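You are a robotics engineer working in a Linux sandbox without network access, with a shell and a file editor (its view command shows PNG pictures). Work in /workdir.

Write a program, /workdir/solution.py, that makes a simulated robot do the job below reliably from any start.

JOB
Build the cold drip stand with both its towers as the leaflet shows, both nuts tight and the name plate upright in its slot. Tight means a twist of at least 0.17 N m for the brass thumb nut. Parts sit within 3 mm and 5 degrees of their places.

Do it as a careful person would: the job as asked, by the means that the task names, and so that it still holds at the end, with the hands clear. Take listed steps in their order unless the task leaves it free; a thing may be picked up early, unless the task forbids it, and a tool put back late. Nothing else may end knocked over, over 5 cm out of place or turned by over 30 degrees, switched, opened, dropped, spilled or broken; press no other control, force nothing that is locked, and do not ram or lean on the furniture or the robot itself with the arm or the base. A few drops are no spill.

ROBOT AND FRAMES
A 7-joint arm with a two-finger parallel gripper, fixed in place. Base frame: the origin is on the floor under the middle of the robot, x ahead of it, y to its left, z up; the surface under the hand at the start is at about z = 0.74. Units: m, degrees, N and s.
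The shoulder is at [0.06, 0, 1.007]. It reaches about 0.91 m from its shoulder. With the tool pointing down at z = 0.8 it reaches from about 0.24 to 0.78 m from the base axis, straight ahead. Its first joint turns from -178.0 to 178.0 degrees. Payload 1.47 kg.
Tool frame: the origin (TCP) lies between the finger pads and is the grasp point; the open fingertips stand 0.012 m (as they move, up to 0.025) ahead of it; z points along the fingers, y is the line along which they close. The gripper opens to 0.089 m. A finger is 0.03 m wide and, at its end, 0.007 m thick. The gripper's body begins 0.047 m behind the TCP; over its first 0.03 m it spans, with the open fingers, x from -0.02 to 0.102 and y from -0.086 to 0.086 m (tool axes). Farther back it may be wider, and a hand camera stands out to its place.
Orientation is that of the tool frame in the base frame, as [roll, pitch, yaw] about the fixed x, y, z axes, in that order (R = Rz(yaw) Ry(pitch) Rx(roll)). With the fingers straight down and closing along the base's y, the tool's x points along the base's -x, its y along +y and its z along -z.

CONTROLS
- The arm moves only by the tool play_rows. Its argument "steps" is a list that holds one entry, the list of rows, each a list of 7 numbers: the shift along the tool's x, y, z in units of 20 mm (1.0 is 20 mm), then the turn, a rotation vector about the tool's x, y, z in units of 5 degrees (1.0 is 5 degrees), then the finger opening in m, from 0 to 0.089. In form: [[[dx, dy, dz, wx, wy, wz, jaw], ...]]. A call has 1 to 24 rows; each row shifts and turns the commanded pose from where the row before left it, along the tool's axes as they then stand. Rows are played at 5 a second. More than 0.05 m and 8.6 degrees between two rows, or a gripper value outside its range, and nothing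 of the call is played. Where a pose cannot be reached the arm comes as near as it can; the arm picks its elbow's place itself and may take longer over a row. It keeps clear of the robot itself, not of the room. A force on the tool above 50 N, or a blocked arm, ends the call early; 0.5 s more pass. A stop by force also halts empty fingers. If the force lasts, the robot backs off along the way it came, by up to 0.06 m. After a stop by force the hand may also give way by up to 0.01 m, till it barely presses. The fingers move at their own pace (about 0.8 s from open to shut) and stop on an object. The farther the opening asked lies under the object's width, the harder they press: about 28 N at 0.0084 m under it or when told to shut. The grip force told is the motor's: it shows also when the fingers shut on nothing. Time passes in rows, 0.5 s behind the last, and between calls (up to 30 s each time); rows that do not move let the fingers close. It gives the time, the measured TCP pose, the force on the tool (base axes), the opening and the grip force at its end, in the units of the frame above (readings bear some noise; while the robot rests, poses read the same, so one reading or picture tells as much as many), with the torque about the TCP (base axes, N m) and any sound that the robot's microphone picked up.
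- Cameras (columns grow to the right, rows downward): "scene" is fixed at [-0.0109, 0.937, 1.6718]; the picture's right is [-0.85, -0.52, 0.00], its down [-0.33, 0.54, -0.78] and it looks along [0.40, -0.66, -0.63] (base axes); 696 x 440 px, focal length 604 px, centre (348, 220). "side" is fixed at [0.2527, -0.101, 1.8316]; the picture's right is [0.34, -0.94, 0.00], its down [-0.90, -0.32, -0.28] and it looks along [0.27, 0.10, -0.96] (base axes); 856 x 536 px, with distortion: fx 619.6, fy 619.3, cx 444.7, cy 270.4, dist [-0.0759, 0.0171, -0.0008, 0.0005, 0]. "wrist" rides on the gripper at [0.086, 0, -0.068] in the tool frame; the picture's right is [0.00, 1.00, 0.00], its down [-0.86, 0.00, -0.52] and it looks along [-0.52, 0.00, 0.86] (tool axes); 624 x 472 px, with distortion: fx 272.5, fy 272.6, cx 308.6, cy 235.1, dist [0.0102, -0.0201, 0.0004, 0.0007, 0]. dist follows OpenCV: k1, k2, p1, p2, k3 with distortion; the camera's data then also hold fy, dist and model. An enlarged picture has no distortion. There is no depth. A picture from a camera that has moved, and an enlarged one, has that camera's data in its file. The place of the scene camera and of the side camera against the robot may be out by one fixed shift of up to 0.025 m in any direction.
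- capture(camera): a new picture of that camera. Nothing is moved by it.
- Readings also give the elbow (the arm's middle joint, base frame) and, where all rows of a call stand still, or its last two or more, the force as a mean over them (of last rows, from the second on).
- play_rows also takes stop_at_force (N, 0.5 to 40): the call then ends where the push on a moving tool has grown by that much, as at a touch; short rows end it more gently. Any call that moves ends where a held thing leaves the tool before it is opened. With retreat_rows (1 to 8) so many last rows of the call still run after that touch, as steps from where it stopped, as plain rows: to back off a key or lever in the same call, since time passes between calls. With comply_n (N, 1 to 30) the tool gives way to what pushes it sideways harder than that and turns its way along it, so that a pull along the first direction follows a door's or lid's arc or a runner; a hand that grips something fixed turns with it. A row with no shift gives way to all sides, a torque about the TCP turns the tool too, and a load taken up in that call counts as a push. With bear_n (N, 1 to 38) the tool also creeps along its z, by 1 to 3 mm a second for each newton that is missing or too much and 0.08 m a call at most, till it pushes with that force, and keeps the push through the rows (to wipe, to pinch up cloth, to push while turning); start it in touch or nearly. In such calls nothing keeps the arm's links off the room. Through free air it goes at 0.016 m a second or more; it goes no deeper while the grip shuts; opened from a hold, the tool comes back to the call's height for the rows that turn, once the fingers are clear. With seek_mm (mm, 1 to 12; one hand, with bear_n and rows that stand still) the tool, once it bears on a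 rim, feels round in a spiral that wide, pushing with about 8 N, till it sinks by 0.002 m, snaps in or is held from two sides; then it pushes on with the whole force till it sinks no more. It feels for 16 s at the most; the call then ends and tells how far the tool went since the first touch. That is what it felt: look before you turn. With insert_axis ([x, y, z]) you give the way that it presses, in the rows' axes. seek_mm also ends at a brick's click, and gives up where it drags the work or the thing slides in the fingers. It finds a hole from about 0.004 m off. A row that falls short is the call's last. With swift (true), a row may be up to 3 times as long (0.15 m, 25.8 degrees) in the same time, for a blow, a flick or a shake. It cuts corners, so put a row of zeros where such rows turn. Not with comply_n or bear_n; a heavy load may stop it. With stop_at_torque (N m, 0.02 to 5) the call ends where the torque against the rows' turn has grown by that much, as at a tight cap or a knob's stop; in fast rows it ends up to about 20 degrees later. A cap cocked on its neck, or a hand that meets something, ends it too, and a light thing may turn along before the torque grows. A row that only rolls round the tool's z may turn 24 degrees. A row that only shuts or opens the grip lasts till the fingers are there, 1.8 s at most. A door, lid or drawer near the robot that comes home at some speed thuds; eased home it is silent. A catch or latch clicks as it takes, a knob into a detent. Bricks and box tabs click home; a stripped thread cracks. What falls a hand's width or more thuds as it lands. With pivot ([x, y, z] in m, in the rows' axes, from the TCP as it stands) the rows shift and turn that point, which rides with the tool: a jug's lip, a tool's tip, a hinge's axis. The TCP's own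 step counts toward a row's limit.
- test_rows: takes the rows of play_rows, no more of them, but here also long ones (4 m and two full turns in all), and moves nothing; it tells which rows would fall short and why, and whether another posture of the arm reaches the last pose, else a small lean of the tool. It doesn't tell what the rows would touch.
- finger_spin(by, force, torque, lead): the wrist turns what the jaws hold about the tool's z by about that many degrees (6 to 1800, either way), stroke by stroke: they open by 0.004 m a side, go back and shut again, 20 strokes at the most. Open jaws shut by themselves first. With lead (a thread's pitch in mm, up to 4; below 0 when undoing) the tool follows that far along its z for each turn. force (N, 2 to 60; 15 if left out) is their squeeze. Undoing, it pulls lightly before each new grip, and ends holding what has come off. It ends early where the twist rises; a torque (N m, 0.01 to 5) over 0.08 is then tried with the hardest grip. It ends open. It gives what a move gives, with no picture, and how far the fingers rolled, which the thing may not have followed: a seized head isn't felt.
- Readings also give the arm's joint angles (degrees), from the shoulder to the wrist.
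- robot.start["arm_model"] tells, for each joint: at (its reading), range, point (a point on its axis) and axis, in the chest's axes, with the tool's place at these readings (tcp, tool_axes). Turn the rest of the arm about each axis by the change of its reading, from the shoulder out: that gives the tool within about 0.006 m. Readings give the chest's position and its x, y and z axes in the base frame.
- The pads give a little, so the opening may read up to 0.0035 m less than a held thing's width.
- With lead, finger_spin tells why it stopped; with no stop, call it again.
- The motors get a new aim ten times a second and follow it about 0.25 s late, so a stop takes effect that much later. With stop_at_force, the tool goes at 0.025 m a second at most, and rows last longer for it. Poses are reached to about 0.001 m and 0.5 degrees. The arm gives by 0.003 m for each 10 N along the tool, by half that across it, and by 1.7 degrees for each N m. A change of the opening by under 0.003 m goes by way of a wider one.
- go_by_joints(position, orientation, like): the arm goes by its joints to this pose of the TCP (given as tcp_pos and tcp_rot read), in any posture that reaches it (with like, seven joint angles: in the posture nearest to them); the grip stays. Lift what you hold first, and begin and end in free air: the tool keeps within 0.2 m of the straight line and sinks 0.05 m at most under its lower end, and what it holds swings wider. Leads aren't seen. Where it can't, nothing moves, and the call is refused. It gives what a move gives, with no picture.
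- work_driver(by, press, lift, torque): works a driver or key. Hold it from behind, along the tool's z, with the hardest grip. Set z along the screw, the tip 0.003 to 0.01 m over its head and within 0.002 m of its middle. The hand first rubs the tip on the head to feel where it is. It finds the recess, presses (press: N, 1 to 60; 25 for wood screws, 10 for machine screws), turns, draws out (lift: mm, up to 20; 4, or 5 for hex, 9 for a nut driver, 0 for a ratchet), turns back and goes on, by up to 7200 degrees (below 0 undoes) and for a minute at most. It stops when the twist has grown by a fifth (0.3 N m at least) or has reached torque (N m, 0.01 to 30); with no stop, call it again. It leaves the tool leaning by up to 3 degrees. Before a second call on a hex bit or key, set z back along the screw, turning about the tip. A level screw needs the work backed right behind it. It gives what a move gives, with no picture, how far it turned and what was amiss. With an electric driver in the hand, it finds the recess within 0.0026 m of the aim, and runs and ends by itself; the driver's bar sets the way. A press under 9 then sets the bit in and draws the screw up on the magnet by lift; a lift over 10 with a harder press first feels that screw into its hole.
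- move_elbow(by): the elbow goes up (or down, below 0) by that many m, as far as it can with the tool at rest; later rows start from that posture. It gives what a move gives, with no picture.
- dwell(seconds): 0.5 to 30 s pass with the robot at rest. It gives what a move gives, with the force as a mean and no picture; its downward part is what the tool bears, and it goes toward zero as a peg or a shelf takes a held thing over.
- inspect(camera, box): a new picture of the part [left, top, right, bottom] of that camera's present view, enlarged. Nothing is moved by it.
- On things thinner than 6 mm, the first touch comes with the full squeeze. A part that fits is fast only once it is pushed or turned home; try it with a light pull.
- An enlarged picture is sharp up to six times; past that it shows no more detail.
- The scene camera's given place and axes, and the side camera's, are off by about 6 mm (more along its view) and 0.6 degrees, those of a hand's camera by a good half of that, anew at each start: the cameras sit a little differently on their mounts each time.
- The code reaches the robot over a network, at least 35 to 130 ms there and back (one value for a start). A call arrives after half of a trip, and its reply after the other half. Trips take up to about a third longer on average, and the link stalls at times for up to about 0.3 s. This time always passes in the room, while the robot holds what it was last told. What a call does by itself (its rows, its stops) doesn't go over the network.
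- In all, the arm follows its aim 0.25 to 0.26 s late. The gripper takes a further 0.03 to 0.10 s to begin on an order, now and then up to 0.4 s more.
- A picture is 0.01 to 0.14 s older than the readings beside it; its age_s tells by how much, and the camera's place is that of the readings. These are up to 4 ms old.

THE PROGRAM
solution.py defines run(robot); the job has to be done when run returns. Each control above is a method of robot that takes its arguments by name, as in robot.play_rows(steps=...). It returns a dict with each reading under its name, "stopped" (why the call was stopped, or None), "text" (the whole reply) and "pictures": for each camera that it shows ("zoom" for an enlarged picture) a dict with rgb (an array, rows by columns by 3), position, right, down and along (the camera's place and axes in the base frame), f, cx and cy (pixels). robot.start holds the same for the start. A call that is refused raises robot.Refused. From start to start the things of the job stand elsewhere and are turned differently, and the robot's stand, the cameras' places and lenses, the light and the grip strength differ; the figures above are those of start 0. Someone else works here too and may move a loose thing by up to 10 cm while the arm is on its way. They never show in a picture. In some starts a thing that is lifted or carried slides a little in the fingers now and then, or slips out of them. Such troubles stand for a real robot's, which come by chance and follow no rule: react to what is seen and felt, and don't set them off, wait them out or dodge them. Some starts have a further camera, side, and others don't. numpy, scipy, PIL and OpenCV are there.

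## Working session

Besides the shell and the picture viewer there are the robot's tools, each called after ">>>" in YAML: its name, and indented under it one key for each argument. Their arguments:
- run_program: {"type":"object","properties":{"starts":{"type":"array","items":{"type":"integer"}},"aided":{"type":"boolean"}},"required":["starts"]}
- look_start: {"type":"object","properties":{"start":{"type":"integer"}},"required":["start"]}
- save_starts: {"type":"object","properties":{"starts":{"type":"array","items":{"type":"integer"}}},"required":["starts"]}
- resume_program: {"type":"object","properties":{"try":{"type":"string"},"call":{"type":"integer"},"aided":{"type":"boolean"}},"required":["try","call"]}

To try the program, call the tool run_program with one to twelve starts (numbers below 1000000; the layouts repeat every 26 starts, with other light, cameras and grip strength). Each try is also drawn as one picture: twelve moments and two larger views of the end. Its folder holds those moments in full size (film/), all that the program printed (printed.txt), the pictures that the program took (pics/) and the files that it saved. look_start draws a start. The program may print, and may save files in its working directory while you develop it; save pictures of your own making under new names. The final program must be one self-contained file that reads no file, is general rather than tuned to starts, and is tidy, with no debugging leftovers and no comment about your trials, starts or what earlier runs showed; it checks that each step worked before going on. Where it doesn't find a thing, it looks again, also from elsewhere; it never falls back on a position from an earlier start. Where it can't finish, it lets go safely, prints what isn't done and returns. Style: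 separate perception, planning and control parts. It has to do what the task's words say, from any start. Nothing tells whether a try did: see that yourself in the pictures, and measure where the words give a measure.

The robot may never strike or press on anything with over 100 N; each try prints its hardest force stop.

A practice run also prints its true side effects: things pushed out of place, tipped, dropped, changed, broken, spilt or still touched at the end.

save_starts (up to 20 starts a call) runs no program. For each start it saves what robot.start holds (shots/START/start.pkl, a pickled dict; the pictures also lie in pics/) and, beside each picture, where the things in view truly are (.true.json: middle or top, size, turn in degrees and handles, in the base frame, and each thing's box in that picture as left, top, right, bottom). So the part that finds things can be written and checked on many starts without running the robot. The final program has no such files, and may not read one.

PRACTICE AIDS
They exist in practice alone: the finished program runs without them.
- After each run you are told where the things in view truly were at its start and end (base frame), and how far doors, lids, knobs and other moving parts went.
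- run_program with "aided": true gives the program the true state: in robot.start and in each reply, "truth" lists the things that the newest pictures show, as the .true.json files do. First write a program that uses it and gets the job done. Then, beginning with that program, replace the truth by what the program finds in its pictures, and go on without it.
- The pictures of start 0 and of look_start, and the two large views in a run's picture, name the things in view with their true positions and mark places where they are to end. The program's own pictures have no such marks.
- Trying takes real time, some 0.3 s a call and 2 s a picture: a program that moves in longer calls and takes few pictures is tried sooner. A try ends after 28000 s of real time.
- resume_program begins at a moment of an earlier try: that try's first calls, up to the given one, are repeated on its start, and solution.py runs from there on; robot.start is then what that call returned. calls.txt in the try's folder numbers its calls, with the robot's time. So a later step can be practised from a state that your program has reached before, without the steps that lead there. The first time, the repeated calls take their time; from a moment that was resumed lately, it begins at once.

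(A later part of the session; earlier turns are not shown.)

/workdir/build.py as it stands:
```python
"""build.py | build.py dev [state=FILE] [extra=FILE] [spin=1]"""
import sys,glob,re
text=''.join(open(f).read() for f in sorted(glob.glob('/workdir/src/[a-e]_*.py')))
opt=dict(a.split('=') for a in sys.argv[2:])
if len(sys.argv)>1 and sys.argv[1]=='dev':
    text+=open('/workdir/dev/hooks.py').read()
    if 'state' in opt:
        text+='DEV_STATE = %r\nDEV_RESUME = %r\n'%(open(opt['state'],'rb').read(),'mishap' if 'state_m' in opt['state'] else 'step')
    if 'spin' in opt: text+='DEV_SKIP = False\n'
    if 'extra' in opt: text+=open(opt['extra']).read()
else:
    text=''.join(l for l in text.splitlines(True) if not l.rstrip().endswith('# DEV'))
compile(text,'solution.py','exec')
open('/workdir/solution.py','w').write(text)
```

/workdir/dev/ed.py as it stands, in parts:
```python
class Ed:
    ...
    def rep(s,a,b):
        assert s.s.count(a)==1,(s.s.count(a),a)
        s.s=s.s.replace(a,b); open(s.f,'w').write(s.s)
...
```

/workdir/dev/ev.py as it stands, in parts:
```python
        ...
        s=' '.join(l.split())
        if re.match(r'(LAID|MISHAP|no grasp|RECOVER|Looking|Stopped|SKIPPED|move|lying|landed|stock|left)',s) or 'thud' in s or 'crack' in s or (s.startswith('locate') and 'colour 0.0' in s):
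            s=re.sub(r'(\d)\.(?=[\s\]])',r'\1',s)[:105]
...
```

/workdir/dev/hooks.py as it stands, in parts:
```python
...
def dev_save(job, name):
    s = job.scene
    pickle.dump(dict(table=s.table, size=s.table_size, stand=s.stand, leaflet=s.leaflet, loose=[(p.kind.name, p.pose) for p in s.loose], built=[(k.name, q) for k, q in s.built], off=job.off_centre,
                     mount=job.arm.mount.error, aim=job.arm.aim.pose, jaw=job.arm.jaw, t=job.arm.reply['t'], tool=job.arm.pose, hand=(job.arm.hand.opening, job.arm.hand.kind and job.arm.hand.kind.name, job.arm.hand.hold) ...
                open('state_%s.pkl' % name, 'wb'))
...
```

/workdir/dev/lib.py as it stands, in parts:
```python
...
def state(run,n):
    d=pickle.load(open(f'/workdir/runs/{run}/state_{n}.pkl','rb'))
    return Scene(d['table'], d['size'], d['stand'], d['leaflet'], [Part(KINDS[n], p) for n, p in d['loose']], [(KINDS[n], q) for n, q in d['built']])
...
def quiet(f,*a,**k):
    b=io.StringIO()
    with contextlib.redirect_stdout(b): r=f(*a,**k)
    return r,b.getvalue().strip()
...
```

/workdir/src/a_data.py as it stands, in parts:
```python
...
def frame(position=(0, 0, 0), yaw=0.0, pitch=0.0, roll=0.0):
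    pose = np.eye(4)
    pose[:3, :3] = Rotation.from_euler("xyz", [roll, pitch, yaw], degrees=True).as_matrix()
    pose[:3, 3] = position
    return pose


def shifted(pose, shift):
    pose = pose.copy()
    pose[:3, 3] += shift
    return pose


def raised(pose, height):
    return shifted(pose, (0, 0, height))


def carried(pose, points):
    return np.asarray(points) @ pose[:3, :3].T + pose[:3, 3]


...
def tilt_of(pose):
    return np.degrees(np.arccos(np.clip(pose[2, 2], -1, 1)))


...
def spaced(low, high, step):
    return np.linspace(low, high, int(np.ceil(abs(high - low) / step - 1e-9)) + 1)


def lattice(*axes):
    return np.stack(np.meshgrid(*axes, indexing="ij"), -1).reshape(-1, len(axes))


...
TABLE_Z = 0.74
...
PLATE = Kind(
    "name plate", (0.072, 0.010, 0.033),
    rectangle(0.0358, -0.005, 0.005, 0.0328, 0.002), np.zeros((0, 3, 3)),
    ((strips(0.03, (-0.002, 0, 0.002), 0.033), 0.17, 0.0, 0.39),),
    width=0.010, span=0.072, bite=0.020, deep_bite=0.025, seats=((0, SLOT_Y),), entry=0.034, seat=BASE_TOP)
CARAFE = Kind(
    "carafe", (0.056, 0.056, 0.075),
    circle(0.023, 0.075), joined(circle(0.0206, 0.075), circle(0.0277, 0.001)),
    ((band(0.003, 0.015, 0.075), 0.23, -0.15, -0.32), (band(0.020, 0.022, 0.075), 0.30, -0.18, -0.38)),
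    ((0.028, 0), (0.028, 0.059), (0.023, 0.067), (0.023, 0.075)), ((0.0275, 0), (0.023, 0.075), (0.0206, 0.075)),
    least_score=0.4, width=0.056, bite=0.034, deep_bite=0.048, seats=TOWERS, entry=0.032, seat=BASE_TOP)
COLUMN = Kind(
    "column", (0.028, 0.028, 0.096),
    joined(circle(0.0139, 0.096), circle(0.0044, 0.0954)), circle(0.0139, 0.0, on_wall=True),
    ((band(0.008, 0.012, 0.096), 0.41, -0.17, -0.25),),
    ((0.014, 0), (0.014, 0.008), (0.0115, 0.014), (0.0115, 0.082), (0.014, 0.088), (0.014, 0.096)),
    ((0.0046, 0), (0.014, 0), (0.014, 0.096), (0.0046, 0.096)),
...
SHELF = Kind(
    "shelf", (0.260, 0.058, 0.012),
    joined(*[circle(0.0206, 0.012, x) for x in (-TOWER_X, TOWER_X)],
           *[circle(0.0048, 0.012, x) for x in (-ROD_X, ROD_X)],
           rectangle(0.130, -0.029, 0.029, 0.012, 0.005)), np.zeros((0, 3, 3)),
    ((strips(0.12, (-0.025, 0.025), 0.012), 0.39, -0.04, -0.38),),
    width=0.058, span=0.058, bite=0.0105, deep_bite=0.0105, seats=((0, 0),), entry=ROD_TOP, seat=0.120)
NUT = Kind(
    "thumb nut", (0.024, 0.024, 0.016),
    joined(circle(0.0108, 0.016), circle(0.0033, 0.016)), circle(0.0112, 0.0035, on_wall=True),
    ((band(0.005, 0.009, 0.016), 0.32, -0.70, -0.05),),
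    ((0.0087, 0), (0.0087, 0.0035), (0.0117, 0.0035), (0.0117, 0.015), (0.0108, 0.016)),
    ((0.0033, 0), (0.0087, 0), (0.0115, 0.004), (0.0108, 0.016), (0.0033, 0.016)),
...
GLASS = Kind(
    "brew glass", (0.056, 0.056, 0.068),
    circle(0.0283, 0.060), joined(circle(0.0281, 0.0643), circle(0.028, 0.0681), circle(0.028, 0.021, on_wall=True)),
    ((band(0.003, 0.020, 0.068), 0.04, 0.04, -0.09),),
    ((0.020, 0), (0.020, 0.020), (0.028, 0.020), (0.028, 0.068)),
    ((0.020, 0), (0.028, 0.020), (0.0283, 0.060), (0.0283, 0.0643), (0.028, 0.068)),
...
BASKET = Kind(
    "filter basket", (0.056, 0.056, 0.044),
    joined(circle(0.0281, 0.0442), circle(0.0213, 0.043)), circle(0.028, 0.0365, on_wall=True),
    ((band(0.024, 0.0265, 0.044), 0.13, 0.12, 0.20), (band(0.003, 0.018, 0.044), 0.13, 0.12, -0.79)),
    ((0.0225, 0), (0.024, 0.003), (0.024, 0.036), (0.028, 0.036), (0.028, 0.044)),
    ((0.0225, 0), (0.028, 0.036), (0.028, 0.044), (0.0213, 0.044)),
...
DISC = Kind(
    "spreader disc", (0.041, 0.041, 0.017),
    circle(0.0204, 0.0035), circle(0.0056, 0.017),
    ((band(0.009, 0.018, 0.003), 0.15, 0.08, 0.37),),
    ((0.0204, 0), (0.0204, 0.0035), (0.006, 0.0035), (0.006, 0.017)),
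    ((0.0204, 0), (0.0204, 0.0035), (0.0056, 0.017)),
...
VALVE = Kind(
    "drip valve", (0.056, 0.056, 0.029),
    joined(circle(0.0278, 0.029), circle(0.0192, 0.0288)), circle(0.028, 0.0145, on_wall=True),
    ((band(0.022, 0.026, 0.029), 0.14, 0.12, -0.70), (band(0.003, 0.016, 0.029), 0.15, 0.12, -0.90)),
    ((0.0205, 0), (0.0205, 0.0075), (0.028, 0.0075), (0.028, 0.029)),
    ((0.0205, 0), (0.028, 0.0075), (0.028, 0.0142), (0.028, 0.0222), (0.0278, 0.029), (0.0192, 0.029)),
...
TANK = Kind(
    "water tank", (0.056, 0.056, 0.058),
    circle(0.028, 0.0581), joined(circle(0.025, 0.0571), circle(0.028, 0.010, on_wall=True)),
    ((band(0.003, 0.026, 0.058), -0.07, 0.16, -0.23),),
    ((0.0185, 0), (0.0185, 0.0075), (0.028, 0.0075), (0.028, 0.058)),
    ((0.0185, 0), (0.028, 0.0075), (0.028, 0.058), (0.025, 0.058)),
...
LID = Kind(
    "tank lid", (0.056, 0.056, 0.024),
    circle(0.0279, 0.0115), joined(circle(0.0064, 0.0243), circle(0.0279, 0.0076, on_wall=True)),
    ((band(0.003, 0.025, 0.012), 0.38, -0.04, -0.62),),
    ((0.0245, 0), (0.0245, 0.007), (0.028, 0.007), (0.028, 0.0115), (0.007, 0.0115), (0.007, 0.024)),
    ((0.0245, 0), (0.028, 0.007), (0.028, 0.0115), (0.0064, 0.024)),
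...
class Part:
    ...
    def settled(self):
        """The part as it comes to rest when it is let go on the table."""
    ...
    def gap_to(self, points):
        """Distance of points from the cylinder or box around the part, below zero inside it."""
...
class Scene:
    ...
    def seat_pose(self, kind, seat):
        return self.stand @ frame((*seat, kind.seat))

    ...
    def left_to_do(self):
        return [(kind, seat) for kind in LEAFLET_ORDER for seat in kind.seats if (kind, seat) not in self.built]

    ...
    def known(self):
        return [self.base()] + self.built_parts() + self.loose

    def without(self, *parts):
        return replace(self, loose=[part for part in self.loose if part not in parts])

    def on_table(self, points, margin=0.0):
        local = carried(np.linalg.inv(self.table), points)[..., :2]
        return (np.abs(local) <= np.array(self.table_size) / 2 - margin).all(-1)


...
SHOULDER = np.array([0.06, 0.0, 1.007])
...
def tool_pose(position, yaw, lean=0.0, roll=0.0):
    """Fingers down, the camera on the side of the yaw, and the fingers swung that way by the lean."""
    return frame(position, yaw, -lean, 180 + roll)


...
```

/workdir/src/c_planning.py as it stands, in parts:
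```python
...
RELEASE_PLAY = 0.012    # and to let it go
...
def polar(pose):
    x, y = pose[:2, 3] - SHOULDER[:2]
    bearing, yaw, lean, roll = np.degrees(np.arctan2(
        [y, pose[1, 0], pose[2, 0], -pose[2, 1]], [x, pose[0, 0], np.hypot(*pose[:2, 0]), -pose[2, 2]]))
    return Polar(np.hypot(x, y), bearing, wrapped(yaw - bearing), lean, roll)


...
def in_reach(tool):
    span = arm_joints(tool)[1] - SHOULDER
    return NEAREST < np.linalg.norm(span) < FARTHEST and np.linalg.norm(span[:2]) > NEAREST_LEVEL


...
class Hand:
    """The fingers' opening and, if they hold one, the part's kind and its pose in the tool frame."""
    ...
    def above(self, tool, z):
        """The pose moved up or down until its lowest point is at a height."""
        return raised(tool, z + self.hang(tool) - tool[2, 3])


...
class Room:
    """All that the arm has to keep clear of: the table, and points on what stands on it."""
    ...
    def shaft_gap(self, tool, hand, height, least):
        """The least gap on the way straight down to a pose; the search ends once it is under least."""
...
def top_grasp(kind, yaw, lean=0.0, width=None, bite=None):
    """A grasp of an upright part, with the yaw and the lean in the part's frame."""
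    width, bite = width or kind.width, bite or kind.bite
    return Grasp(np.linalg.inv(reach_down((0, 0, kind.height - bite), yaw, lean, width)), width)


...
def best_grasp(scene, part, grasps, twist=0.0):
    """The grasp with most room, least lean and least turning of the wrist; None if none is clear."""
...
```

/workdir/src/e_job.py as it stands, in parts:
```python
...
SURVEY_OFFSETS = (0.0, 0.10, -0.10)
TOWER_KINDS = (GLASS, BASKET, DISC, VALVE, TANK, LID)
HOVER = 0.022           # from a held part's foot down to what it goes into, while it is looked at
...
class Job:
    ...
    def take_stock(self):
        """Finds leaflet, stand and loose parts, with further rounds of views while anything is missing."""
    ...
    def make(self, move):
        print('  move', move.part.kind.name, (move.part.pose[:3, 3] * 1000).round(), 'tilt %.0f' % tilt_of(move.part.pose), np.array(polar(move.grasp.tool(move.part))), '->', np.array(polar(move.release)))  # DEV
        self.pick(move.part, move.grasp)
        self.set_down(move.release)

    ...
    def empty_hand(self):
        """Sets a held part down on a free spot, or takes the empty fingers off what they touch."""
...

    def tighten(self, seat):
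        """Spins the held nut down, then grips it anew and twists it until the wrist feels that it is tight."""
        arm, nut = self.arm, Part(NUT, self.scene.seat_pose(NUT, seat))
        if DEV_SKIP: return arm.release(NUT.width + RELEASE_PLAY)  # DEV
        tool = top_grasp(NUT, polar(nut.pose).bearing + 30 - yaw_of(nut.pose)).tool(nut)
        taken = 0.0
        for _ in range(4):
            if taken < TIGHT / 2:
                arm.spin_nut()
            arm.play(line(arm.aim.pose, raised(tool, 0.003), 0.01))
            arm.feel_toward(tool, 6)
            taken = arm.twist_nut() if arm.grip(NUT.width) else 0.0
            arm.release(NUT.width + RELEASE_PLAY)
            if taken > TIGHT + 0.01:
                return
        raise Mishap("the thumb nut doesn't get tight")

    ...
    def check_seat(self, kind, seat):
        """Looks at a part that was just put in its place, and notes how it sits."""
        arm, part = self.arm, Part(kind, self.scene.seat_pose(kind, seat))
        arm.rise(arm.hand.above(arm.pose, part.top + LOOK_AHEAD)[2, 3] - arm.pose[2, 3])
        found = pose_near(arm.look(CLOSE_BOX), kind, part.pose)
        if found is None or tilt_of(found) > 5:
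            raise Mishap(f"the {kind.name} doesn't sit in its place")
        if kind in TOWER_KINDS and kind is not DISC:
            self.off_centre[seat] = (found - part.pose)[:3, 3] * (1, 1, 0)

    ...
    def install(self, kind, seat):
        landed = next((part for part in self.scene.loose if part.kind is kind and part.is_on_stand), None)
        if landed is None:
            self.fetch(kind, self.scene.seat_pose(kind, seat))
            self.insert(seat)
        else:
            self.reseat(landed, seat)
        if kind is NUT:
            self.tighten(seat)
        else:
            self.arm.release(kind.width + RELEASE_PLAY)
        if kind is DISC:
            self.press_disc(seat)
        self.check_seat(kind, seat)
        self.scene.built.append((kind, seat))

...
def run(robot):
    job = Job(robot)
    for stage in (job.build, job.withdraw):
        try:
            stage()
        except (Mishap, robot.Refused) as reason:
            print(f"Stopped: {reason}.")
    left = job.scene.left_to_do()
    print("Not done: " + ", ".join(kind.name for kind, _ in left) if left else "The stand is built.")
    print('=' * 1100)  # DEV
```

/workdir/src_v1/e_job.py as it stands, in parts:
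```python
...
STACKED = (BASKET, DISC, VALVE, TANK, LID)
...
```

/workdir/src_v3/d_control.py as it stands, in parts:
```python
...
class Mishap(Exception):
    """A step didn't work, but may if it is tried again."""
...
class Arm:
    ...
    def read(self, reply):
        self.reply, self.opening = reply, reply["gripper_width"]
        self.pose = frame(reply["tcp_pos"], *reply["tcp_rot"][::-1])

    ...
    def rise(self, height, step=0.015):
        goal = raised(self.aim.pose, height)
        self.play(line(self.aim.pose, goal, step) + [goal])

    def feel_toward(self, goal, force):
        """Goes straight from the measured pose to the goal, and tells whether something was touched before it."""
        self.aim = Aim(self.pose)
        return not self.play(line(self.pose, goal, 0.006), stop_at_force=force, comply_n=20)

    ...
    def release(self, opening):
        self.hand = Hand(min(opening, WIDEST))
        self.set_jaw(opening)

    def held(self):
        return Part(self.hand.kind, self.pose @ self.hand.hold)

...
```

```bash
cd /workdir && cat > /tmp/e4.py <<'E'
exec(open('/workdir/dev/ed.py').read())
e=Ed('a_data.py')
e.rep("width=0.058, span=0.058","width=0.058, span=0.045")
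e=Ed('e_job.py')
e.rep('''    def tighten(self, seat):''','''    def centre(self, seat):
        """Slides the seated part, within its play, onto the axis of its tower."""
        arm = self.arm
        for _ in range(2):
            offset = (self.scene.seat_pose(arm.hand.kind, seat) - arm.held().pose)[:3, 3] * (1, 1, 0)
            if np.linalg.norm(offset) > 0.0007:
                arm.feel_toward(shifted(arm.pose, offset), 3)
        print('    centred', ((arm.held().pose - self.scene.seat_pose(arm.hand.kind, seat))[:3, 3] * 1000).round(1))  # DEV

    def tighten(self, seat):''')
e.rep('''        if kind is NUT:
            self.tighten(seat)''','''        if kind in STACKED:
            self.centre(seat)
        if kind is NUT:
            self.tighten(seat)''')
e.rep("TOWER_KINDS = (GLASS, BASKET, DISC, VALVE, TANK, LID)","STACKED = (GLASS, BASKET, VALVE, TANK, LID)")
e.rep("if kind in TOWER_KINDS and kind is not DISC:","if kind in STACKED:")
E
python3 /tmp/e4.py; cat > dev/x9.py <<'E'

def put(job, part, gs, lean, drop=0.001):
    scene, arm, kind = job.scene, job.arm, part.kind
    g = best_grasp(scene, part, gs)
    if not g: return None
    others = scene.without(part); room = Room(others); hand = Hand(g.opening, kind, g.hold)
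    half = np.array(scene.table_size) / 2
    spots = carried(scene.table, lattice(spaced(-half[0], half[0], 0.02), spaced(-half[1], half[1], 0.02), [0]))
    d = np.linalg.norm(spots[:, :2] - SHOULDER[:2], axis=1)
    spots = spots[scene.on_table(spots, .10) & (d > .36) & (d < .62)]
    space = np.min([o.gap_to(spots) for o in others.known()], 0)
    spots = spots[space > .05]
    for spot in spots[np.argsort(np.linalg.norm(spots - part.middle, axis=1))]:
        for twist in (70, -110, 110, -70):
            tool = tool_pose(spot, polar(frame(spot)).bearing + twist, lean)
            tool = hand.above(shifted(tool, spot - Part(kind, tool @ hand.hold).middle), TABLE_Z + drop)
            if room.shaft_gap(raised(tool, .008), hand, .09, .008) >= .008:
                job.pick(part, g); job.set_down(tool)
                print('LAID', kind.name, scene.loose[-1].middle * 1000, 'tilt %.0f' % tilt_of(scene.loose[-1].pose))
                return scene.loose[-1]
def lay(job, kind):
    for part in sorted([p for p in job.scene.loose if p.kind is kind], key=lambda p: abs(polar(p.pose).distance - .45)):
        if kind is DISC: r = put(job, part, [top_grasp(kind, y, -28, None, .009) for y in range(0, 360, 15)], 84, .012)
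        else: r = put(job, part, [top_grasp(kind, y, -28, None, kind.deep_bite) for y in range(0, 360, 15)], 62)
        if r: return
    print('no grasp', kind.name)
def topple(job):
    scene, arm = job.scene, job.arm
    plate = next(p for p in scene.loose if p.kind is PLATE); room = Room(scene.without(plate)); best = []
    for side in (1, -1):
        for yaw in (0, 180):
            a, b = (Hand(0).above(plate.pose @ tool_pose((0, side * y, 0), yaw), TABLE_Z + .025) for y in (-.028, .012))
            if abs(polar(a).twist) < 150 and in_reach(raised(a, .08)):
                fall = Part(PLATE, plate.pose @ frame((0, side * .03, 0)))
                best.append((min([room.gap(t, Hand(0)) for t in (a, b)] + [fall.gap_to(room.points).min() - .012]), a, b))
    gap, a, b = max(best, key=lambda x: x[0], default=(0, 0, 0))
    if gap < .005: return print('no grasp plate', gap)
    arm.jaw = arm.hand.opening = 0.0
    job.go_to(raised(a, .03)); arm.feel_toward(a, 5); arm.feel_toward(b, 8); arm.rise(.05); print('LAID plate')
    plate.pose = plate.pose @ frame(roll=90)
_sink = Job.sink
DROPS = []
def _sink2(job, seat):
    kind = job.arm.hand.kind
    if kind in job.drops and kind not in DROPS:
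        DROPS.append(kind); print('LAID over seat', kind.name)
        job.arm.release(job.arm.opening + RELEASE_PLAY); raise Mishap('let go on purpose')
    return _sink(job, seat)
Job.sink = _sink2
_inst = Job.install
def _inst2(job, kind, seat):
    if kind is TANK: raise SystemExit
    _inst(job, kind, seat)
Job.install = _inst2
def run(robot):
    job = Job(robot); job.take_stock(); dev_save(job, 'up')
    key = int(job.scene.loose[0].pose[0, 3] * 1e5) % 3
    job.drops = [(PLATE, SHELF, DISC), (COLUMN, NUT, BASKET), (CARAFE, SHELF, GLASS)][key]
    for act in (lambda: topple(job), lambda: lay(job, DISC), lambda: lay(job, NUT)):
        try: act()
        except Mishap as m: print('MISHAP', m); job.empty_hand()
    dev_save(job, 'mlaid'); print('RECOVER')
    job.scene.loose = [p for p in job.scene.loose if not p.has_fallen]
    for stage in (job.build, job.withdraw):
        try: stage()
        except (Mishap, robot.Refused, SystemExit) as reason: print(f"Stopped: {reason}.")
    print('left', [k.name for k, _ in job.scene.left_to_do()]); print('=' * 1100)
E
python3 build.py dev extra=dev/x9.py && python3 - <<'E'
exec(open('/workdir/dev/lib.py').read())
# offline: which layouts allow the three experiments
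class FA:
    def __getattr__(s,n): return lambda *a,**k:None
    hand=Hand(0)
src=open('/workdir/dev/x9.py').read().split('_sink = ')[0]; exec(src)
class J:
    arm=FA()
    def pick(s,p,g): s.scene.loose.remove(p); s.g=g; s.k=p.kind
    def set_down(s,t): s.scene.loose.append(Part(s.k,t@s.g.hold).settled())
    def go_to(s,*a): pass
for run in sorted(glob.glob('/workdir/runs/022*/state_0.pkl'))+sorted(glob.glob('/workdir/runs/017*/state_0.pkl')):
    j=J(); j.scene=state(run.split('/')[-2],0)
    print(run.split('/')[-2],' | '.join(quiet(f)[1][:45] for f in (lambda:topple(j),lambda:lay(j,DISC),lambda:lay(j,NUT))))
E
```

```text
022_start16 LAID plate | LAID spreader disc [447.46 161.27 749.98] til | LAID thumb nut [157.24 451.   751.7 ] tilt 90
022_start19 no grasp plate 0.004295356418866194 | LAID spreader disc [198.68 513.18 750.33] til | LAID thumb nut [208.73 419.29 751.64] tilt 90
022_start20 LAID plate | LAID spreader disc [601.57  -6.21 750.31] til | LAID thumb nut [114.91 518.8  751.7 ] tilt 90
022_start21 LAID plate | LAID spreader disc [667.62  35.9  749.79] til | no grasp thumb nut
022_start22 no grasp plate -0.013953943226589036 | LAID spreader disc [667.76  -4.57 749.98] til | LAID thumb nut [512.08 357.3  751.13] tilt 90
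022_start23 LAID plate | LAID spreader disc [117.71 499.58 750.24] til | LAID thumb nut [181.66 404.68 751.44] tilt 90
022_start24 LAID plate | LAID spreader disc [335.23 274.2  749.79] til | LAID thumb nut [458.73  53.44 751.7 ] tilt 90
022_start25 no grasp plate 0.002105141606236996 | LAID spreader disc [ 432.99 -301.54  750.24]  | LAID thumb nut [393.11 159.45 751.13] tilt 90
022_start35 LAID plate | LAID spreader disc [ 400.8  -208.11  750.06]  | LAID thumb nut [ 452.02 -155.79  751.3 ] tilt
017_start10 no grasp plate 0.0009663996571962642 | LAID spreader disc [351.29 399.75 750.14] til | LAID thumb nut [ 495.28 -137.81  751.3 ] tilt
017_start11 LAID plate | LAID spreader disc [355.21 293.92 750.33] til | LAID thumb nut [535.72 309.23 751.64] tilt 90
017_start12 LAID plate | LAID spreader disc [616.66 142.83 749.92] til | LAID thumb nut [519.32  24.99 751.64] tilt 90
017_start14 LAID plate | LAID spreader disc [600.13  64.04 750.19] til | LAID thumb nut [ 444.73 -148.23  751.68] tilt
017_start15 LAID plate | LAID spreader disc [653.93 -64.5  750.06] til | LAID thumb nut [363.15 540.77 751.64] tilt 90
017_start5 no grasp plate 0 | LAID spreader disc [100.1  532.99 749.79] til | LAID thumb nut [320.22 325.67 751.3 ] tilt 90
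017_start8 LAID plate | LAID spreader disc [227.42 415.61 749.79] til | LAID thumb nut [264.06 349.71 751.44] tilt 90
017_start9 LAID plate | LAID spreader disc [ 418.49 -209.15  750.06]  | LAID thumb nut [ 455.42 -143.11  751.3 ] tilt
```

>>> run_program:
  starts: [41,16,20,23,24,12]

```text
start 41: the program ran to its end; ended at 1636 s after 775 calls; force stops 0; side effects: none; picture: runs/023_start41/film.png
truly, at the start (base frame, m): amber carafe middle [0.025, 0.549, 0.777], turned -56.0 degrees; wooden column middle [0.365, 0.608, 0.788], turned 51.0 degrees; clear brew glass middle [0.259, 0.446, 0.774], turned 135.0 degrees; steel filter basket middle [0.259, 0.705, 0.762], turned -146.0 degrees; white spreader disc middle [0.235, 0.234, 0.748], turned -161.0 degrees; black drip valve middle [0.121, 0.514, 0.754], turned 20.0 degrees; blue water tank middle [0.486, 0.48, 0.769], turned -149.0 degrees; wooden tank lid middle [0.152, 0.394, 0.752], turned -100.0 degrees; amber carafe middle [0.698, 0.202, 0.777], turned -147.0 degrees; wooden column middle [0.786, 0.063, 0.788], turned -173.0 degrees; clear brew glass middle [0.92, 0.045, 0.774], turned -155.0 degrees; steel filter basket middle [0.523, 0.095, 0.762], turned 49.0 degrees; white spreader disc middle [0.442, 0.038, 0.748], turned -121.0 degrees; black drip valve middle [0.574, -0.094, 0.754], turned -76.0 degrees; blue water tank middle [0.726, 0.02, 0.769], turned -23.0 degrees; wooden tank lid middle [0.632, 0.062, 0.752], turned 136.0 degrees
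truly, at the end (base frame, m): amber carafe middle [0.523, 0.279, 0.801], turned 74.0 degrees; wooden column middle [0.416, 0.385, 0.812], turned 21.0 degrees; clear brew glass middle [0.463, 0.339, 0.886], turned 94.0 degrees; steel filter basket middle [0.524, 0.278, 0.906], turned 94.0 degrees; white spreader disc middle [0.462, 0.339, 0.916], turned 178.0 degrees; black drip valve middle [0.121, 0.514, 0.754], turned 20.0 degrees; blue water tank middle [0.498, 0.493, 0.769], turned -149.0 degrees; wooden tank lid middle [0.152, 0.394, 0.752], turned -100.0 degrees; amber carafe middle [0.462, 0.339, 0.801], turned -127.0 degrees; wooden column middle [0.569, 0.232, 0.812], turned 138.0 degrees; clear brew glass middle [0.524, 0.278, 0.886], turned 155.0 degrees; steel filter basket middle [0.463, 0.339, 0.906], turned 68.0 degrees; white spreader disc middle [0.674, 0.046, 0.75], turned 138.0 degrees; black drip valve middle [0.574, -0.094, 0.754], turned -76.0 degrees; blue water tank middle [0.726, 0.02, 0.769], turned -23.0 degrees; wooden tank lid middle [0.632, 0.062, 0.752], turned 135.0 degrees
J7 64  
   travel      t1610 n3 [679.3  48.9 941.2] err [1.1 1.1 1.2] F [0.3, 0.0, -0.2] w 88.7/0 J3 -39 J7 77  
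   shot 190
   travel      t1613 n9 [ 558.4   40.5 1140.3] err [-0.   1.1  0.3] F [-1.1, 0.5, 0.6] w 88.7/0 J3 -42 J7 86  
    straighten [42.2, 8.7, -42.3, 80.3, 5.7, 93.3, 85.9] [5.8, 6.8, -1.2, 80.2, 0.0, 93.1, 89.9] 1614.5
   travel      t1618 n13 [678.2  47.6 938.8] err [-0.  -0.2 -1.2] F [0.4, -0.3, 0.1] w 88.7/0 J3 8 J7 2  
   shot 191
   travel      t1621 n13 [678.2  47.9 941.1] err [-0.   0.1  1.1] F [0.8, 0.1, -0.4] w 88.7/0 J3 22 J7 -83  
   shot 192
    patches spreader disc [([0.6769999861717224, 0.04899999871850014], 0.54)]
    lying spreader disc [674.   45.7 750.3] bottom -0.5 hue 0.3 0.92/135 0.91/136 0.44/176 0.34/2 -2.55/138 -2.62/139 -2.68/138
stock 7 missing []
== step 13 spreader disc t 1621.0 cpu 374
Looking again: the spreader disc can't be reached.
!! mishap m7 t 1621.0
Stopped: the spreader disc can't be reached.
   set_jaw     t1628 n1 [678.2  48.  941.1] err [-0.   0.2  0.6] F [-0.3, -0.8, 0.0] w 88.7/0 J3 22 J7 -83  
   rise        t1631 n12 [677.9  48.3 990.3] err [-0.3  0.4 -0.4] F [-0.3, -0.3, -0.2] w 88.7/0 J3 22 J7 -84  
   travel      t1636 n20 [ 324.4  194.1 1118.6] err [-1.5 -1.3 -1.4] F [-0.2, 0.8, 0.2] w 88.7/0 J3 27 J7 -16  
left ['spreader disc', 'drip valve', 'drip valve', 'water tank', 'water tank', 'tank lid', 'tank lid']
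============================================================================================================================================================================================================================================================================================================================================================================================================================================================================================================================================================================================================================================================================================================================================================================================================================================================================================================================================================================================================================================================================================================================================

start 16: the program ran to its end; ended at 1201 s after 608 calls; force stops 0; side effects: none; picture: runs/023_start16/film.png
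truly, at the start (base frame, m): amber carafe middle [0.558, 0.405, 0.777], turned -56.0 degrees; wooden column middle [0.286, 0.573, 0.788], turned 15.0 degrees; clear brew glass middle [0.093, 0.54, 0.774], turned 161.0 degrees; steel filter basket middle [0.149, 0.678, 0.762], turned 170.0 degrees; white spreader disc middle [0.103, 0.406, 0.748], turned -94.0 degrees; black drip valve middle [0.31, 0.476, 0.754], turned 115.0 degrees; blue water tank middle [0.445, 0.503, 0.769], turned -106.0 degrees; wooden tank lid middle [0.178, 0.359, 0.752], turned 129.0 degrees; amber carafe middle [0.72, -0.007, 0.777], turned -73.0 degrees; wooden column middle [0.631, 0.273, 0.788], turned -86.0 degrees; clear brew glass middle [0.701, 0.161, 0.774], turned 32.0 degrees; steel filter basket middle [0.479, 0.057, 0.762], turned 7.0 degrees; white spreader disc middle [0.46, 0.156, 0.748], turned -96.0 degrees; black drip valve middle [0.626, -0.036, 0.754], turned 48.0 degrees; blue water tank middle [0.789, 0.135, 0.769], turned -47.0 degrees; wooden tank lid middle [0.607, 0.118, 0.752], turned -96.0 degrees
truly, at the end (base frame, m): amber carafe middle [0.427, 0.375, 0.801], turned -56.0 degrees; wooden column middle [0.381, 0.421, 0.812], turned -23.0 degrees; clear brew glass middle [0.487, 0.314, 0.886], turned 121.0 degrees; steel filter basket middle [0.488, 0.314, 0.906], turned 130.0 degrees; white spreader disc middle [0.489, 0.314, 0.916], turned -133.0 degrees; black drip valve middle [0.427, 0.374, 0.935], turned 89.0 degrees; blue water tank middle [0.422, 0.548, 0.769], turned -102.0 degrees; wooden tank lid middle [0.178, 0.359, 0.752], turned 129.0 degrees; amber carafe middle [0.487, 0.314, 0.801], turned 157.0 degrees; wooden column middle [0.534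, 0.267, 0.812], turned -58.0 degrees; clear brew glass middle [0.426, 0.374, 0.886], turned 53.0 degrees; steel filter basket middle [0.427, 0.374, 0.906], turned 30.0 degrees; white spreader disc middle [0.427, 0.373, 0.916], turned -152.0 degrees; black drip valve middle [0.488, 0.313, 0.935], turned 99.0 degrees; blue water tank middle [0.789, 0.135, 0.769], turned -47.0 degrees; wooden tank lid middle [0.607, 0.118, 0.752], turned -96.0 degrees
16.1 979.4] err [ 1.8  2.1 -3.2] F [0.2, 0.6, -0.7] w 55.3/28 J3 28 J7 -94  
   shot 132
    hold 0.87 [-0.3  0.   0.4] pitch 0.0
   line_up     t1188 n2 [487.2 314.  972.7] err [ 0.2 -0.2 -0.3] F [0.5, -0.4, -0.4] w 55.3/28 J3 28 J7 -94  
   feel_toward t1188 n1 [487.3 314.1 971.5] err [ 0.3 -0.1 -0. ] F [0.1, -0.4, -0.6] w 55.3/28 J3 28 J7 -95  
   feel_toward t1190 n4 [488.1 314.8 953.9] err [0.8 0.7 5.4] F [-0.4, -0.4, 0.6] w 55.3/28 J3 27 J7 -94 stopped in row 4: the force on the tool changed by as much as was aske 
    short 0.4 [0.9 0.6]
   feel_toward t1191 n1 [486.9 314.1 953.9] err [-0.3 -0.1  0. ] F [-0.3, -0.3, -0.5] w 55.3/28 J3 27 J7 -94  
    centred [-0.3 -0.1  0.4]
   set_jaw     t1192 n1 [486.9 314.2 953.9] err [-0.1  0.1  0. ] F [0.8, -0.6, -0.3] w 67.6/0 J3 27 J7 -94  
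   rise        t1193 n4 [485.7 314.8 988.4] err [-1.3  0.6 -0.3] F [0.4, -0.5, 0.2] w 67.6/0 J3 28 J7 -95  
   shot 133
    seat drip valve [ 0.3 -0.4] free [ 0.5 -0.4 -0.2] tilt 0.1 scores 0.91 0.91
Stopped: .
   set_jaw     t1194 n1 [485.8 314.7 988.3] err [-0.8  0.3 -0.3] F [0.5, 0.0, 0.0] w 79.5/0 J3 28 J7 -95  
   rise        t1197 n11 [ 486.6  314.3 1038. ] err [ 0.2 -0.1 -0.5] F [0.4, 0.4, 0.2] w 79.5/0 J3 28 J7 -95  
   travel      t1200 n14 [ 307.7  219.8 1122.3] err [-0.1  1.8  2.3] F [0.7, 0.0, -0.1] w 79.5/0 J3 25 J7 -14  
left ['water tank', 'water tank', 'tank lid', 'tank lid']
============================================================================================================================================================================================================================================================================================================================================================================================================================================================================================================================================================================================================================================================================================================================================================================================================================================================================================================================================================================================================================================================================================================================================

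start 20: the program ran to its end; ended at 1455 s after 696 calls; force stops 0; side effects: none; picture: runs/023_start20/film.png
truly, at the start (base frame, m): amber carafe middle [0.177, 0.581, 0.777], turned 135.0 degrees; wooden column middle [0.116, 0.449, 0.788], turned -6.0 degrees; clear brew glass middle [0.38, 0.704, 0.774], turned 147.0 degrees; steel filter basket middle [0.167, 0.313, 0.762], turned 88.0 degrees; white spreader disc middle [0.041, 0.602, 0.748], turned -143.0 degrees; black drip valve middle [0.272, 0.476, 0.754], turned 8.0 degrees; blue water tank middle [0.227, 0.72, 0.769], turned -83.0 degrees; wooden tank lid middle [0.329, 0.557, 0.752], turned 30.0 degrees; amber carafe middle [0.662, 0.268, 0.777], turned -126.0 degrees; wooden column middle [0.566, 0.397, 0.788], turned -50.0 degrees; clear brew glass middle [0.766, 0.05, 0.774], turned 144.0 degrees; steel filter basket middle [0.488, 0.109, 0.762], turned -73.0 degrees; white spreader disc middle [0.6, -0.005, 0.748], turned -93.0 degrees; black drip valve middle [0.433, 0.04, 0.754], turned -37.0 degrees; blue water tank middle [0.648, 0.142, 0.769], turned 147.0 degrees; wooden tank lid middle [0.834, 0.289, 0.752], turned -147.0 degrees
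truly, at the end (base frame, m): amber carafe middle [0.487, 0.314, 0.801], turned -75.0 degrees; wooden column middle [0.534, 0.267, 0.812], turned -33.0 degrees; clear brew glass middle [0.426, 0.374, 0.886], turned -151.0 degrees; steel filter basket middle [0.427, 0.374, 0.906], turned 52.0 degrees; white spreader disc middle [0.428, 0.374, 0.916], turned 157.0 degrees; black drip valve middle [0.427, 0.374, 0.935], turned -21.0 degrees; blue water tank middle [0.227, 0.72, 0.769], turned -83.0 degrees; wooden tank lid middle [0.329, 0.557, 0.752], turned 30.0 degrees; amber carafe middle [0.428, 0.374, 0.801], turned -105.0 degrees; wooden column middle [0.381, 0.421, 0.812], turned -58.0 degrees; clear brew glass middle [0.487, 0.314, 0.886], turned 94.0 degrees; steel filter basket middle [0.488, 0.314, 0.906], turned -33.0 degrees; black drip valve middle [0.488, 0.314, 0.935], turned 4.0 degrees; blue water tank middle [0.648, 0.142, 0.769], turned 147.0 degrees; wooden tank lid middle [0.834, 0.289, 0.752], turned -147.0 degrees; wooden bridge middle [0.457, 0.344, 0.866], turned -45.0 degrees
[432.9  41.8 806.7] err [-0.5  0.9 -0.2] F [-0.2, 0.5, -0.4] w 55.9/28 J3 6 J7 -88  
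   travel      t1441 n17 [487.  314.5 982.9] err [0.1 0.2 0.3] F [-0.2, 0.0, -0.8] w 55.9/28 J3 21 J7 -95  
   shot 168
    hold 0.93 [0.  0.  0.4] pitch 0.0
   line_up     t1442 n2 [487.  314.5 972.9] err [ 0.1  0.2 -0.1] F [-0.4, 0.3, 0.2] w 55.9/28 J3 21 J7 -95  
   feel_toward t1443 n1 [486.9 314.2 971.7] err [-0.  -0.1  0.2] F [0.4, -0.2, -0.8] w 55.9/28 J3 21 J7 -95  
   feel_toward t1445 n4 [487.2 314.4 953.8] err [0.3 0.2 5.3] F [0.3, 1.0, -0.1] w 55.9/28 J3 21 J7 -95 stopped in row 4: the force on the tool changed by as much as was aske 
    short 0.3 [0.2 0. ]
    centred [0.2 0.1 0.3]
   set_jaw     t1446 n1 [487.1 314.4 953.7] err [-0.1  0.  -0.1] F [-0.4, 0.4, 0.0] w 67.9/0 J3 21 J7 -95  
   rise        t1447 n4 [486.9 312.8 987.1] err [-0.2 -1.6 -1.6] F [0.3, 0.4, 0.2] w 67.9/0 J3 21 J7 -96  
   shot 169
    seat drip valve [ 0.4 -0.3] free [ 0.3 -0.3  0.1] tilt 0.1 scores 0.94 0.94
Stopped: .
   set_jaw     t1448 n1 [487.  312.8 986.9] err [-0.  -0.9 -1.1] F [0.1, 0.5, 0.9] w 79.9/0 J3 21 J7 -96  
   rise        t1451 n11 [ 486.9  314.2 1038.4] err [-0.1  0.8  0.8] F [-1.0, -0.2, -0.6] w 79.9/0 J3 21 J7 -96  
   travel      t1455 n14 [ 308.3  219.7 1121.9] err [-0.   2.4  1.9] F [-0.3, -0.3, -0.3] w 79.9/0 J3 21 J7 -11  
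left ['water tank', 'water tank', 'tank lid', 'tank lid']
============================================================================================================================================================================================================================================================================================================================================================================================================================================================================================================================================================================================================================================================================================================================================================================================================================================================================================================================================================================================================================================================================================================================================

start 23: the program ran to its end; ended at 1128 s after 590 calls; force stops 0; side effects: none; picture: runs/023_start23/film.png
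truly, at the start (base frame, m): amber carafe middle [0.092, 0.736, 0.777], turned 142.0 degrees; wooden column middle [0.504, 0.493, 0.788], turned 114.0 degrees; clear brew glass middle [0.036, 0.444, 0.774], turned -95.0 degrees; steel filter basket middle [-0.002, 0.555, 0.762], turned 13.0 degrees; white spreader disc middle [0.223, 0.483, 0.748], turned -129.0 degrees; black drip valve middle [0.281, 0.194, 0.754], turned 154.0 degrees; blue water tank middle [0.1, 0.61, 0.769], turned -20.0 degrees; wooden tank lid middle [0.349, 0.624, 0.752], turned -144.0 degrees; amber carafe middle [0.689, 0.051, 0.777], turned -144.0 degrees; wooden column middle [0.481, 0.124, 0.788], turned 94.0 degrees; clear brew glass middle [0.769, 0.229, 0.774], turned -89.0 degrees; steel filter basket middle [0.546, 0.17, 0.762], turned -70.0 degrees; white spreader disc middle [0.641, 0.317, 0.748], turned -94.0 degrees; black drip valve middle [0.663, 0.2, 0.754], turned 156.0 degrees; blue water tank middle [0.452, 0.043, 0.769], turned 165.0 degrees; wooden tank lid middle [0.551, -0.021, 0.752], turned 63.0 degrees
truly, at the end (base frame, m): amber carafe middle [0.453, 0.35, 0.801], turned -168.0 degrees; wooden column middle [0.346, 0.456, 0.812], turned 112.0 degrees; clear brew glass middle [0.391, 0.409, 0.886], turned -151.0 degrees; steel filter basket middle [0.452, 0.348, 0.906], turned -34.0 degrees; white spreader disc middle [0.453, 0.348, 0.916], turned -60.0 degrees; black drip valve middle [0.391, 0.408, 0.935], turned 154.0 degrees; blue water tank middle [0.1, 0.61, 0.769], turned -20.0 degrees; wooden tank lid middle [0.349, 0.624, 0.752], turned -144.0 degrees; amber carafe middle [0.392, 0.41, 0.801], turned 76.0 degrees; wooden column middle [0.498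, 0.303, 0.812], turned 135.0 degrees; clear brew glass middle [0.452, 0.348, 0.886], turned -149.0 degrees; steel filter basket middle [0.391, 0.408, 0.906], turned -52.0 degrees; white spreader disc middle [0.392, 0.408, 0.916], turned -80.0 degrees; black drip valve middle [0.452, 0.347, 0.935], turned -174.0 degrees; blue water tank middle [0.452, 0.043, 0.769], turned 165.0 degrees; wooden tank lid middle [0.551, -0.021, 0.752], turned 63.0 degrees
.5/22 J3 26 J7 -90  
   feel_toward t1115 n1 [452.  348.7 966.3] err [0.3 1.1 0.1] F [0.5, -0.4, -0.9] w 55.5/22 J3 26 J7 -90  
   feel_toward t1116 n1 [451.8 346.8 964.8] err [ 0.1 -0.8  0.1] F [-0.7, -0.6, -0.7] w 55.5/22 J3 26 J7 -89  
   feel_toward t1116 n1 [451.4 347.9 963.6] err [-0.3  0.3  0.4] F [0.0, 0.9, -0.6] w 55.5/22 J3 26 J7 -90  
   feel_toward t1118 n3 [451.2 348.1 953.2] err [-0.2  0.2  5.5] F [0.2, 0.3, 0.2] w 55.5/22 J3 26 J7 -89 stopped in row 3: the force on the tool changed by as much as was aske 
    short 0.5 [-0.5  0.5]
   feel_toward t1118 n1 [451.4 347.2 953.4] err [-0.2 -0.1  0.2] F [0.0, 0.2, 0.3] w 55.5/22 J3 26 J7 -89  
    centred [-0.2 -0.1  0.7]
   set_jaw     t1119 n1 [451.4 347.2 953.4] err [-0.1 -0.   0.1] F [-0.3, 1.6, -0.6] w 68.0/0 J3 26 J7 -89  
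   rise        t1121 n4 [451.2 347.1 987.6] err [-0.2 -0.1 -0.9] F [-0.2, 0.6, 0.4] w 68.0/0 J3 26 J7 -90  
   shot 135
    seat drip valve [ 0.6 -0.1] free [ 0.5 -0.1  0.2] tilt 0.2 scores 0.93 0.93
Stopped: .
   set_jaw     t1122 n1 [451.2 347.1 987.5] err [-0.2 -0.1 -0.7] F [-0.2, 1.0, -0.6] w 79.9/0 J3 26 J7 -90  
   rise        t1125 n12 [ 451.2  347.5 1037.8] err [-0.1  0.3 -0.2] F [0.0, 0.2, -0.4] w 79.9/0 J3 27 J7 -90  
   travel      t1128 n14 [ 288.8  238.8 1120.9] err [0.8 0.3 0.9] F [-0.7, -0.4, -0.5] w 79.9/0 J3 24 J7 -14  
left ['water tank', 'water tank', 'tank lid', 'tank lid']
============================================================================================================================================================================================================================================================================================================================================================================================================================================================================================================================================================================================================================================================================================================================================================================================================================================================================================================================================================================================================================================================================================================================================

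start 24: the program ran to its end; ended at 1524 s after 689 calls; force stops 0; side effects: none; picture: runs/023_start24/film.png
truly, at the start (base frame, m): amber carafe middle [0.698, 0.324, 0.777], turned 88.0 degrees; wooden column middle [0.413, 0.222, 0.788], turned 11.0 degrees; clear brew glass middle [0.592, 0.173, 0.774], turned -32.0 degrees; steel filter basket middle [0.391, -0.097, 0.762], turned 89.0 degrees; white spreader disc middle [0.332, 0.269, 0.748], turned 92.0 degrees; black drip valve middle [0.316, 0.143, 0.754], turned 20.0 degrees; blue water tank middle [0.584, 0.062, 0.769], turned -97.0 degrees; wooden tank lid middle [0.381, 0.043, 0.752], turned -113.0 degrees; amber carafe middle [0.5, -0.565, 0.777], turned 107.0 degrees; wooden column middle [0.475, -0.453, 0.788], turned 153.0 degrees; clear brew glass middle [0.671, -0.399, 0.774], turned 162.0 degrees; steel filter basket middle [0.521, -0.337, 0.762], turned -84.0 degrees; white spreader disc middle [0.539, -0.426, 0.748], turned -167.0 degrees; black drip valve middle [0.388, -0.42, 0.754], turned 99.0 degrees; blue water tank middle [0.4, -0.321, 0.769], turned -106.0 degrees; wooden tank lid middle [0.283, -0.341, 0.752], turned -117.0 degrees
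truly, at the end (base frame, m): amber carafe middle [0.516, -0.087, 0.801], turned -34.0 degrees; wooden column middle [0.517, -0.022, 0.812], turned -40.0 degrees; clear brew glass middle [0.517, -0.087, 0.886], turned -76.0 degrees; steel filter basket middle [0.517, -0.087, 0.906], turned 48.0 degrees; white spreader disc middle [0.518, -0.174, 0.916], turned -56.0 degrees; black drip valve middle [0.517, -0.086, 0.935], turned -32.0 degrees; blue water tank middle [0.584, 0.062, 0.769], turned -97.0 degrees; wooden tank lid middle [0.381, 0.043, 0.752], turned -113.0 degrees; amber carafe middle [0.518, -0.173, 0.801], turned -114.0 degrees; wooden column middle [0.518, -0.238, 0.812], turned -157.0 degrees; clear brew glass middle [0.517, -0.173, 0.886], turned -164.0 degrees; steel filter basket middle [0.518, -0.173, 0.906], turned -85.0 degrees; white spreader disc middle [0.517, -0.087, 0.916], turned -146.0 degrees; black drip valve middle [0.517, -0.173, 0.935], turned 138.0 degrees; blue water tank middle [0.4, -0.321, 0.769], turned -106.0 degrees; wooden tank lid middle [0.283, -0.341, 0.752], turned -117.0 degrees
 0.0
   line_up     t1510 n2 [ 516.9 -173.9  973. ] err [-0.5 -0.8  0.3] F [-0.5, 0.7, -0.6] w 55.9/28 J3 -18 J7 68  
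   feel_toward t1511 n1 [ 517.  -174.   971.3] err [-0.4 -0.9  0.1] F [-0.5, -0.7, -1.0] w 55.9/28 J3 -18 J7 68  
   feel_toward t1512 n1 [ 517.9 -172.6  969.9] err [0.5 0.5 0.2] F [0.1, -0.2, -0.2] w 55.9/28 J3 -18 J7 69  
   feel_toward t1512 n1 [ 517.2 -173.1  967.2] err [-0.2 -0.  -1. ] F [-0.1, -0.7, 0.1] w 55.9/28 J3 -18 J7 69  
   feel_toward t1514 n4 [ 517.5 -173.1  953.3] err [0.3 0.  5.1] F [-0.4, 0.3, 0.1] w 55.9/28 J3 -18 J7 69 stopped in row 4: the force on the tool changed by as much as was aske 
    short 0.1 [ 0.1 -0.2]
    centred [ 0.1 -0.2  0.1]
   set_jaw     t1515 n1 [ 517.5 -173.1  953.3] err [0. 0. 0.] F [0.2, -0.1, -0.6] w 67.9/0 J3 -18 J7 69  
   rise        t1517 n4 [ 517.7 -173.6  988.4] err [ 0.2 -0.5 -0.3] F [0.2, 0.3, -0.4] w 67.9/0 J3 -18 J7 69  
   shot 164
    seat drip valve [0.2 0. ] free [ 0.1  0.1 -0.1] tilt 0.3 scores 0.87 0.87
Stopped: .
   set_jaw     t1518 n1 [ 517.7 -173.7  988.1] err [ 0.1 -0.4 -0.5] F [0.4, -0.6, 0.1] w 79.9/0 J3 -18 J7 69  
   rise        t1521 n12 [ 517.9 -173.7 1039.2] err [ 0.3 -0.3  0.8] F [0.6, -0.7, -0.4] w 79.9/0 J3 -17 J7 69  
   travel      t1524 n11 [ 380.1  -75.  1119.4] err [-1.2  0.4 -0.6] F [0.2, 0.2, 0.3] w 79.9/0 J3 -14 J7 7  
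left ['water tank', 'water tank', 'tank lid', 'tank lid']
============================================================================================================================================================================================================================================================================================================================================================================================================================================================================================================================================================================================================================================================================================================================================================================================================================================================================================================================================================================================================================================================================================================================================

start 12: the program ran to its end; ended at 1242 s after 595 calls; force stops 0; side effects: none; picture: runs/023_start12/film.png
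truly, at the start (base frame, m): amber carafe middle [0.177, 0.595, 0.777], turned -121.0 degrees; wooden column middle [-0.062, 0.53, 0.788], turned -121.0 degrees; clear brew glass middle [0.063, 0.442, 0.774], turned -142.0 degrees; steel filter basket middle [0.288, 0.642, 0.762], turned -31.0 degrees; white spreader disc middle [0.439, 0.503, 0.748], turned 79.0 degrees; black drip valve middle [-0.098, 0.622, 0.754], turned 134.0 degrees; blue water tank middle [0.256, 0.761, 0.769], turned -124.0 degrees; wooden tank lid middle [0.094, 0.638, 0.752], turned -133.0 degrees; amber carafe middle [0.542, 0.225, 0.777], turned -142.0 degrees; wooden column middle [0.621, 0.375, 0.788], turned 89.0 degrees; clear brew glass middle [0.694, 0.177, 0.774], turned -44.0 degrees; steel filter basket middle [0.525, 0.106, 0.762], turned 24.0 degrees; white spreader disc middle [0.506, 0.334, 0.748], turned -12.0 degrees; black drip valve middle [0.366, 0.21, 0.754], turned 37.0 degrees; blue water tank middle [0.413, 0.114, 0.769], turned -44.0 degrees; wooden tank lid middle [0.43, 0.26, 0.752], turned 33.0 degrees
truly, at the end (base frame, m): amber carafe middle [0.322, 0.481, 0.801], turned 39.0 degrees; wooden column middle [0.275, 0.526, 0.812], turned 158.0 degrees; clear brew glass middle [0.321, 0.481, 0.886], turned -179.0 degrees; steel filter basket middle [0.322, 0.481, 0.906], turned -7.0 degrees; white spreader disc middle [0.322, 0.48, 0.916], turned 79.0 degrees; black drip valve middle [0.382, 0.421, 0.935], turned 95.0 degrees; blue water tank middle [0.256, 0.761, 0.769], turned -124.0 degrees; wooden tank lid middle [0.094, 0.638, 0.752], turned -133.0 degrees; amber carafe middle [0.383, 0.42, 0.801], turned 84.0 degrees; wooden column middle [0.428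, 0.374, 0.812], turned 113.0 degrees; clear brew glass middle [0.382, 0.42, 0.886], turned 6.0 degrees; steel filter basket middle [0.383, 0.421, 0.906], turned 75.0 degrees; white spreader disc middle [0.384, 0.421, 0.916], turned 35.0 degrees; black drip valve middle [0.322, 0.48, 0.935], turned 108.0 degrees; blue water tank middle [0.413, 0.114, 0.769], turned -44.0 degrees; wooden tank lid middle [0.43, 0.26, 0.752], turned 33.0 degrees
 [382.9 420.9 982.8] err [ 1.   0.1 -0.3] F [-0.2, -0.2, -0.4] w 55.8/21 J3 19 J7 -80  
   shot 133
    hold 0.89 [0. 0. 0.] pitch 0.0
   line_up     t1228 n2 [381.9 420.3 972.5] err [ 0.  -0.5 -0.6] F [0.1, 0.5, -1.0] w 55.8/21 J3 19 J7 -80  
   feel_toward t1229 n1 [381.9 421.2 971. ] err [ 0.   0.4 -0.6] F [0.0, 0.3, -0.5] w 55.8/21 J3 19 J7 -80  
   feel_toward t1231 n4 [382.4 421.4 953.9] err [0.5 0.2 5.3] F [-0.3, -0.2, 0.3] w 55.8/21 J3 19 J7 -80 stopped in row 4: the force on the tool changed by as much as was aske 
    short 0.3 [0.5 0.6]
   feel_toward t1232 n1 [381.3 421.1 953.9] err [-0.4  0.3  0. ] F [1.1, -0.1, 0.4] w 55.8/21 J3 19 J7 -79  
    centred [-0.4  0.3  0.3]
   set_jaw     t1233 n1 [381.1 421.2 953.9] err [-0.3  0.2  0. ] F [0.0, 0.5, 0.2] w 68.0/0 J3 19 J7 -79  
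   rise        t1235 n4 [381.  421.  988.9] err [-0.3 -0.1  0.3] F [-0.5, -0.2, 0.8] w 68.0/0 J3 19 J7 -80  
   shot 134
    seat drip valve [-0.4 -0.2] free [-0.3 -0.1 -0.1] tilt 0.1 scores 0.95 0.95
Stopped: .
   set_jaw     t1236 n1 [381.  421.  988.8] err [-0.2 -0.1  0.1] F [-0.1, -0.6, -0.3] w 79.8/0 J3 19 J7 -80  
   rise        t1239 n11 [ 380.3  420.6 1038.5] err [-0.9 -0.4 -0.2] F [0.2, -0.6, 0.6] w 79.8/0 J3 20 J7 -80  
   travel      t1242 n12 [ 242.  274. 1121.] err [-2.2  0.2  1. ] F [0.0, 0.0, 0.0] w 79.8/0 J3 19 J7 -10  
left ['water tank', 'water tank', 'tank lid', 'tank lid']
============================================================================================================================================================================================================================================================================================================================================================================================================================================================================================================================================================================================================================================================================================================================================================================================================================================================================================================================================================================================================================================================================================================================================
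```

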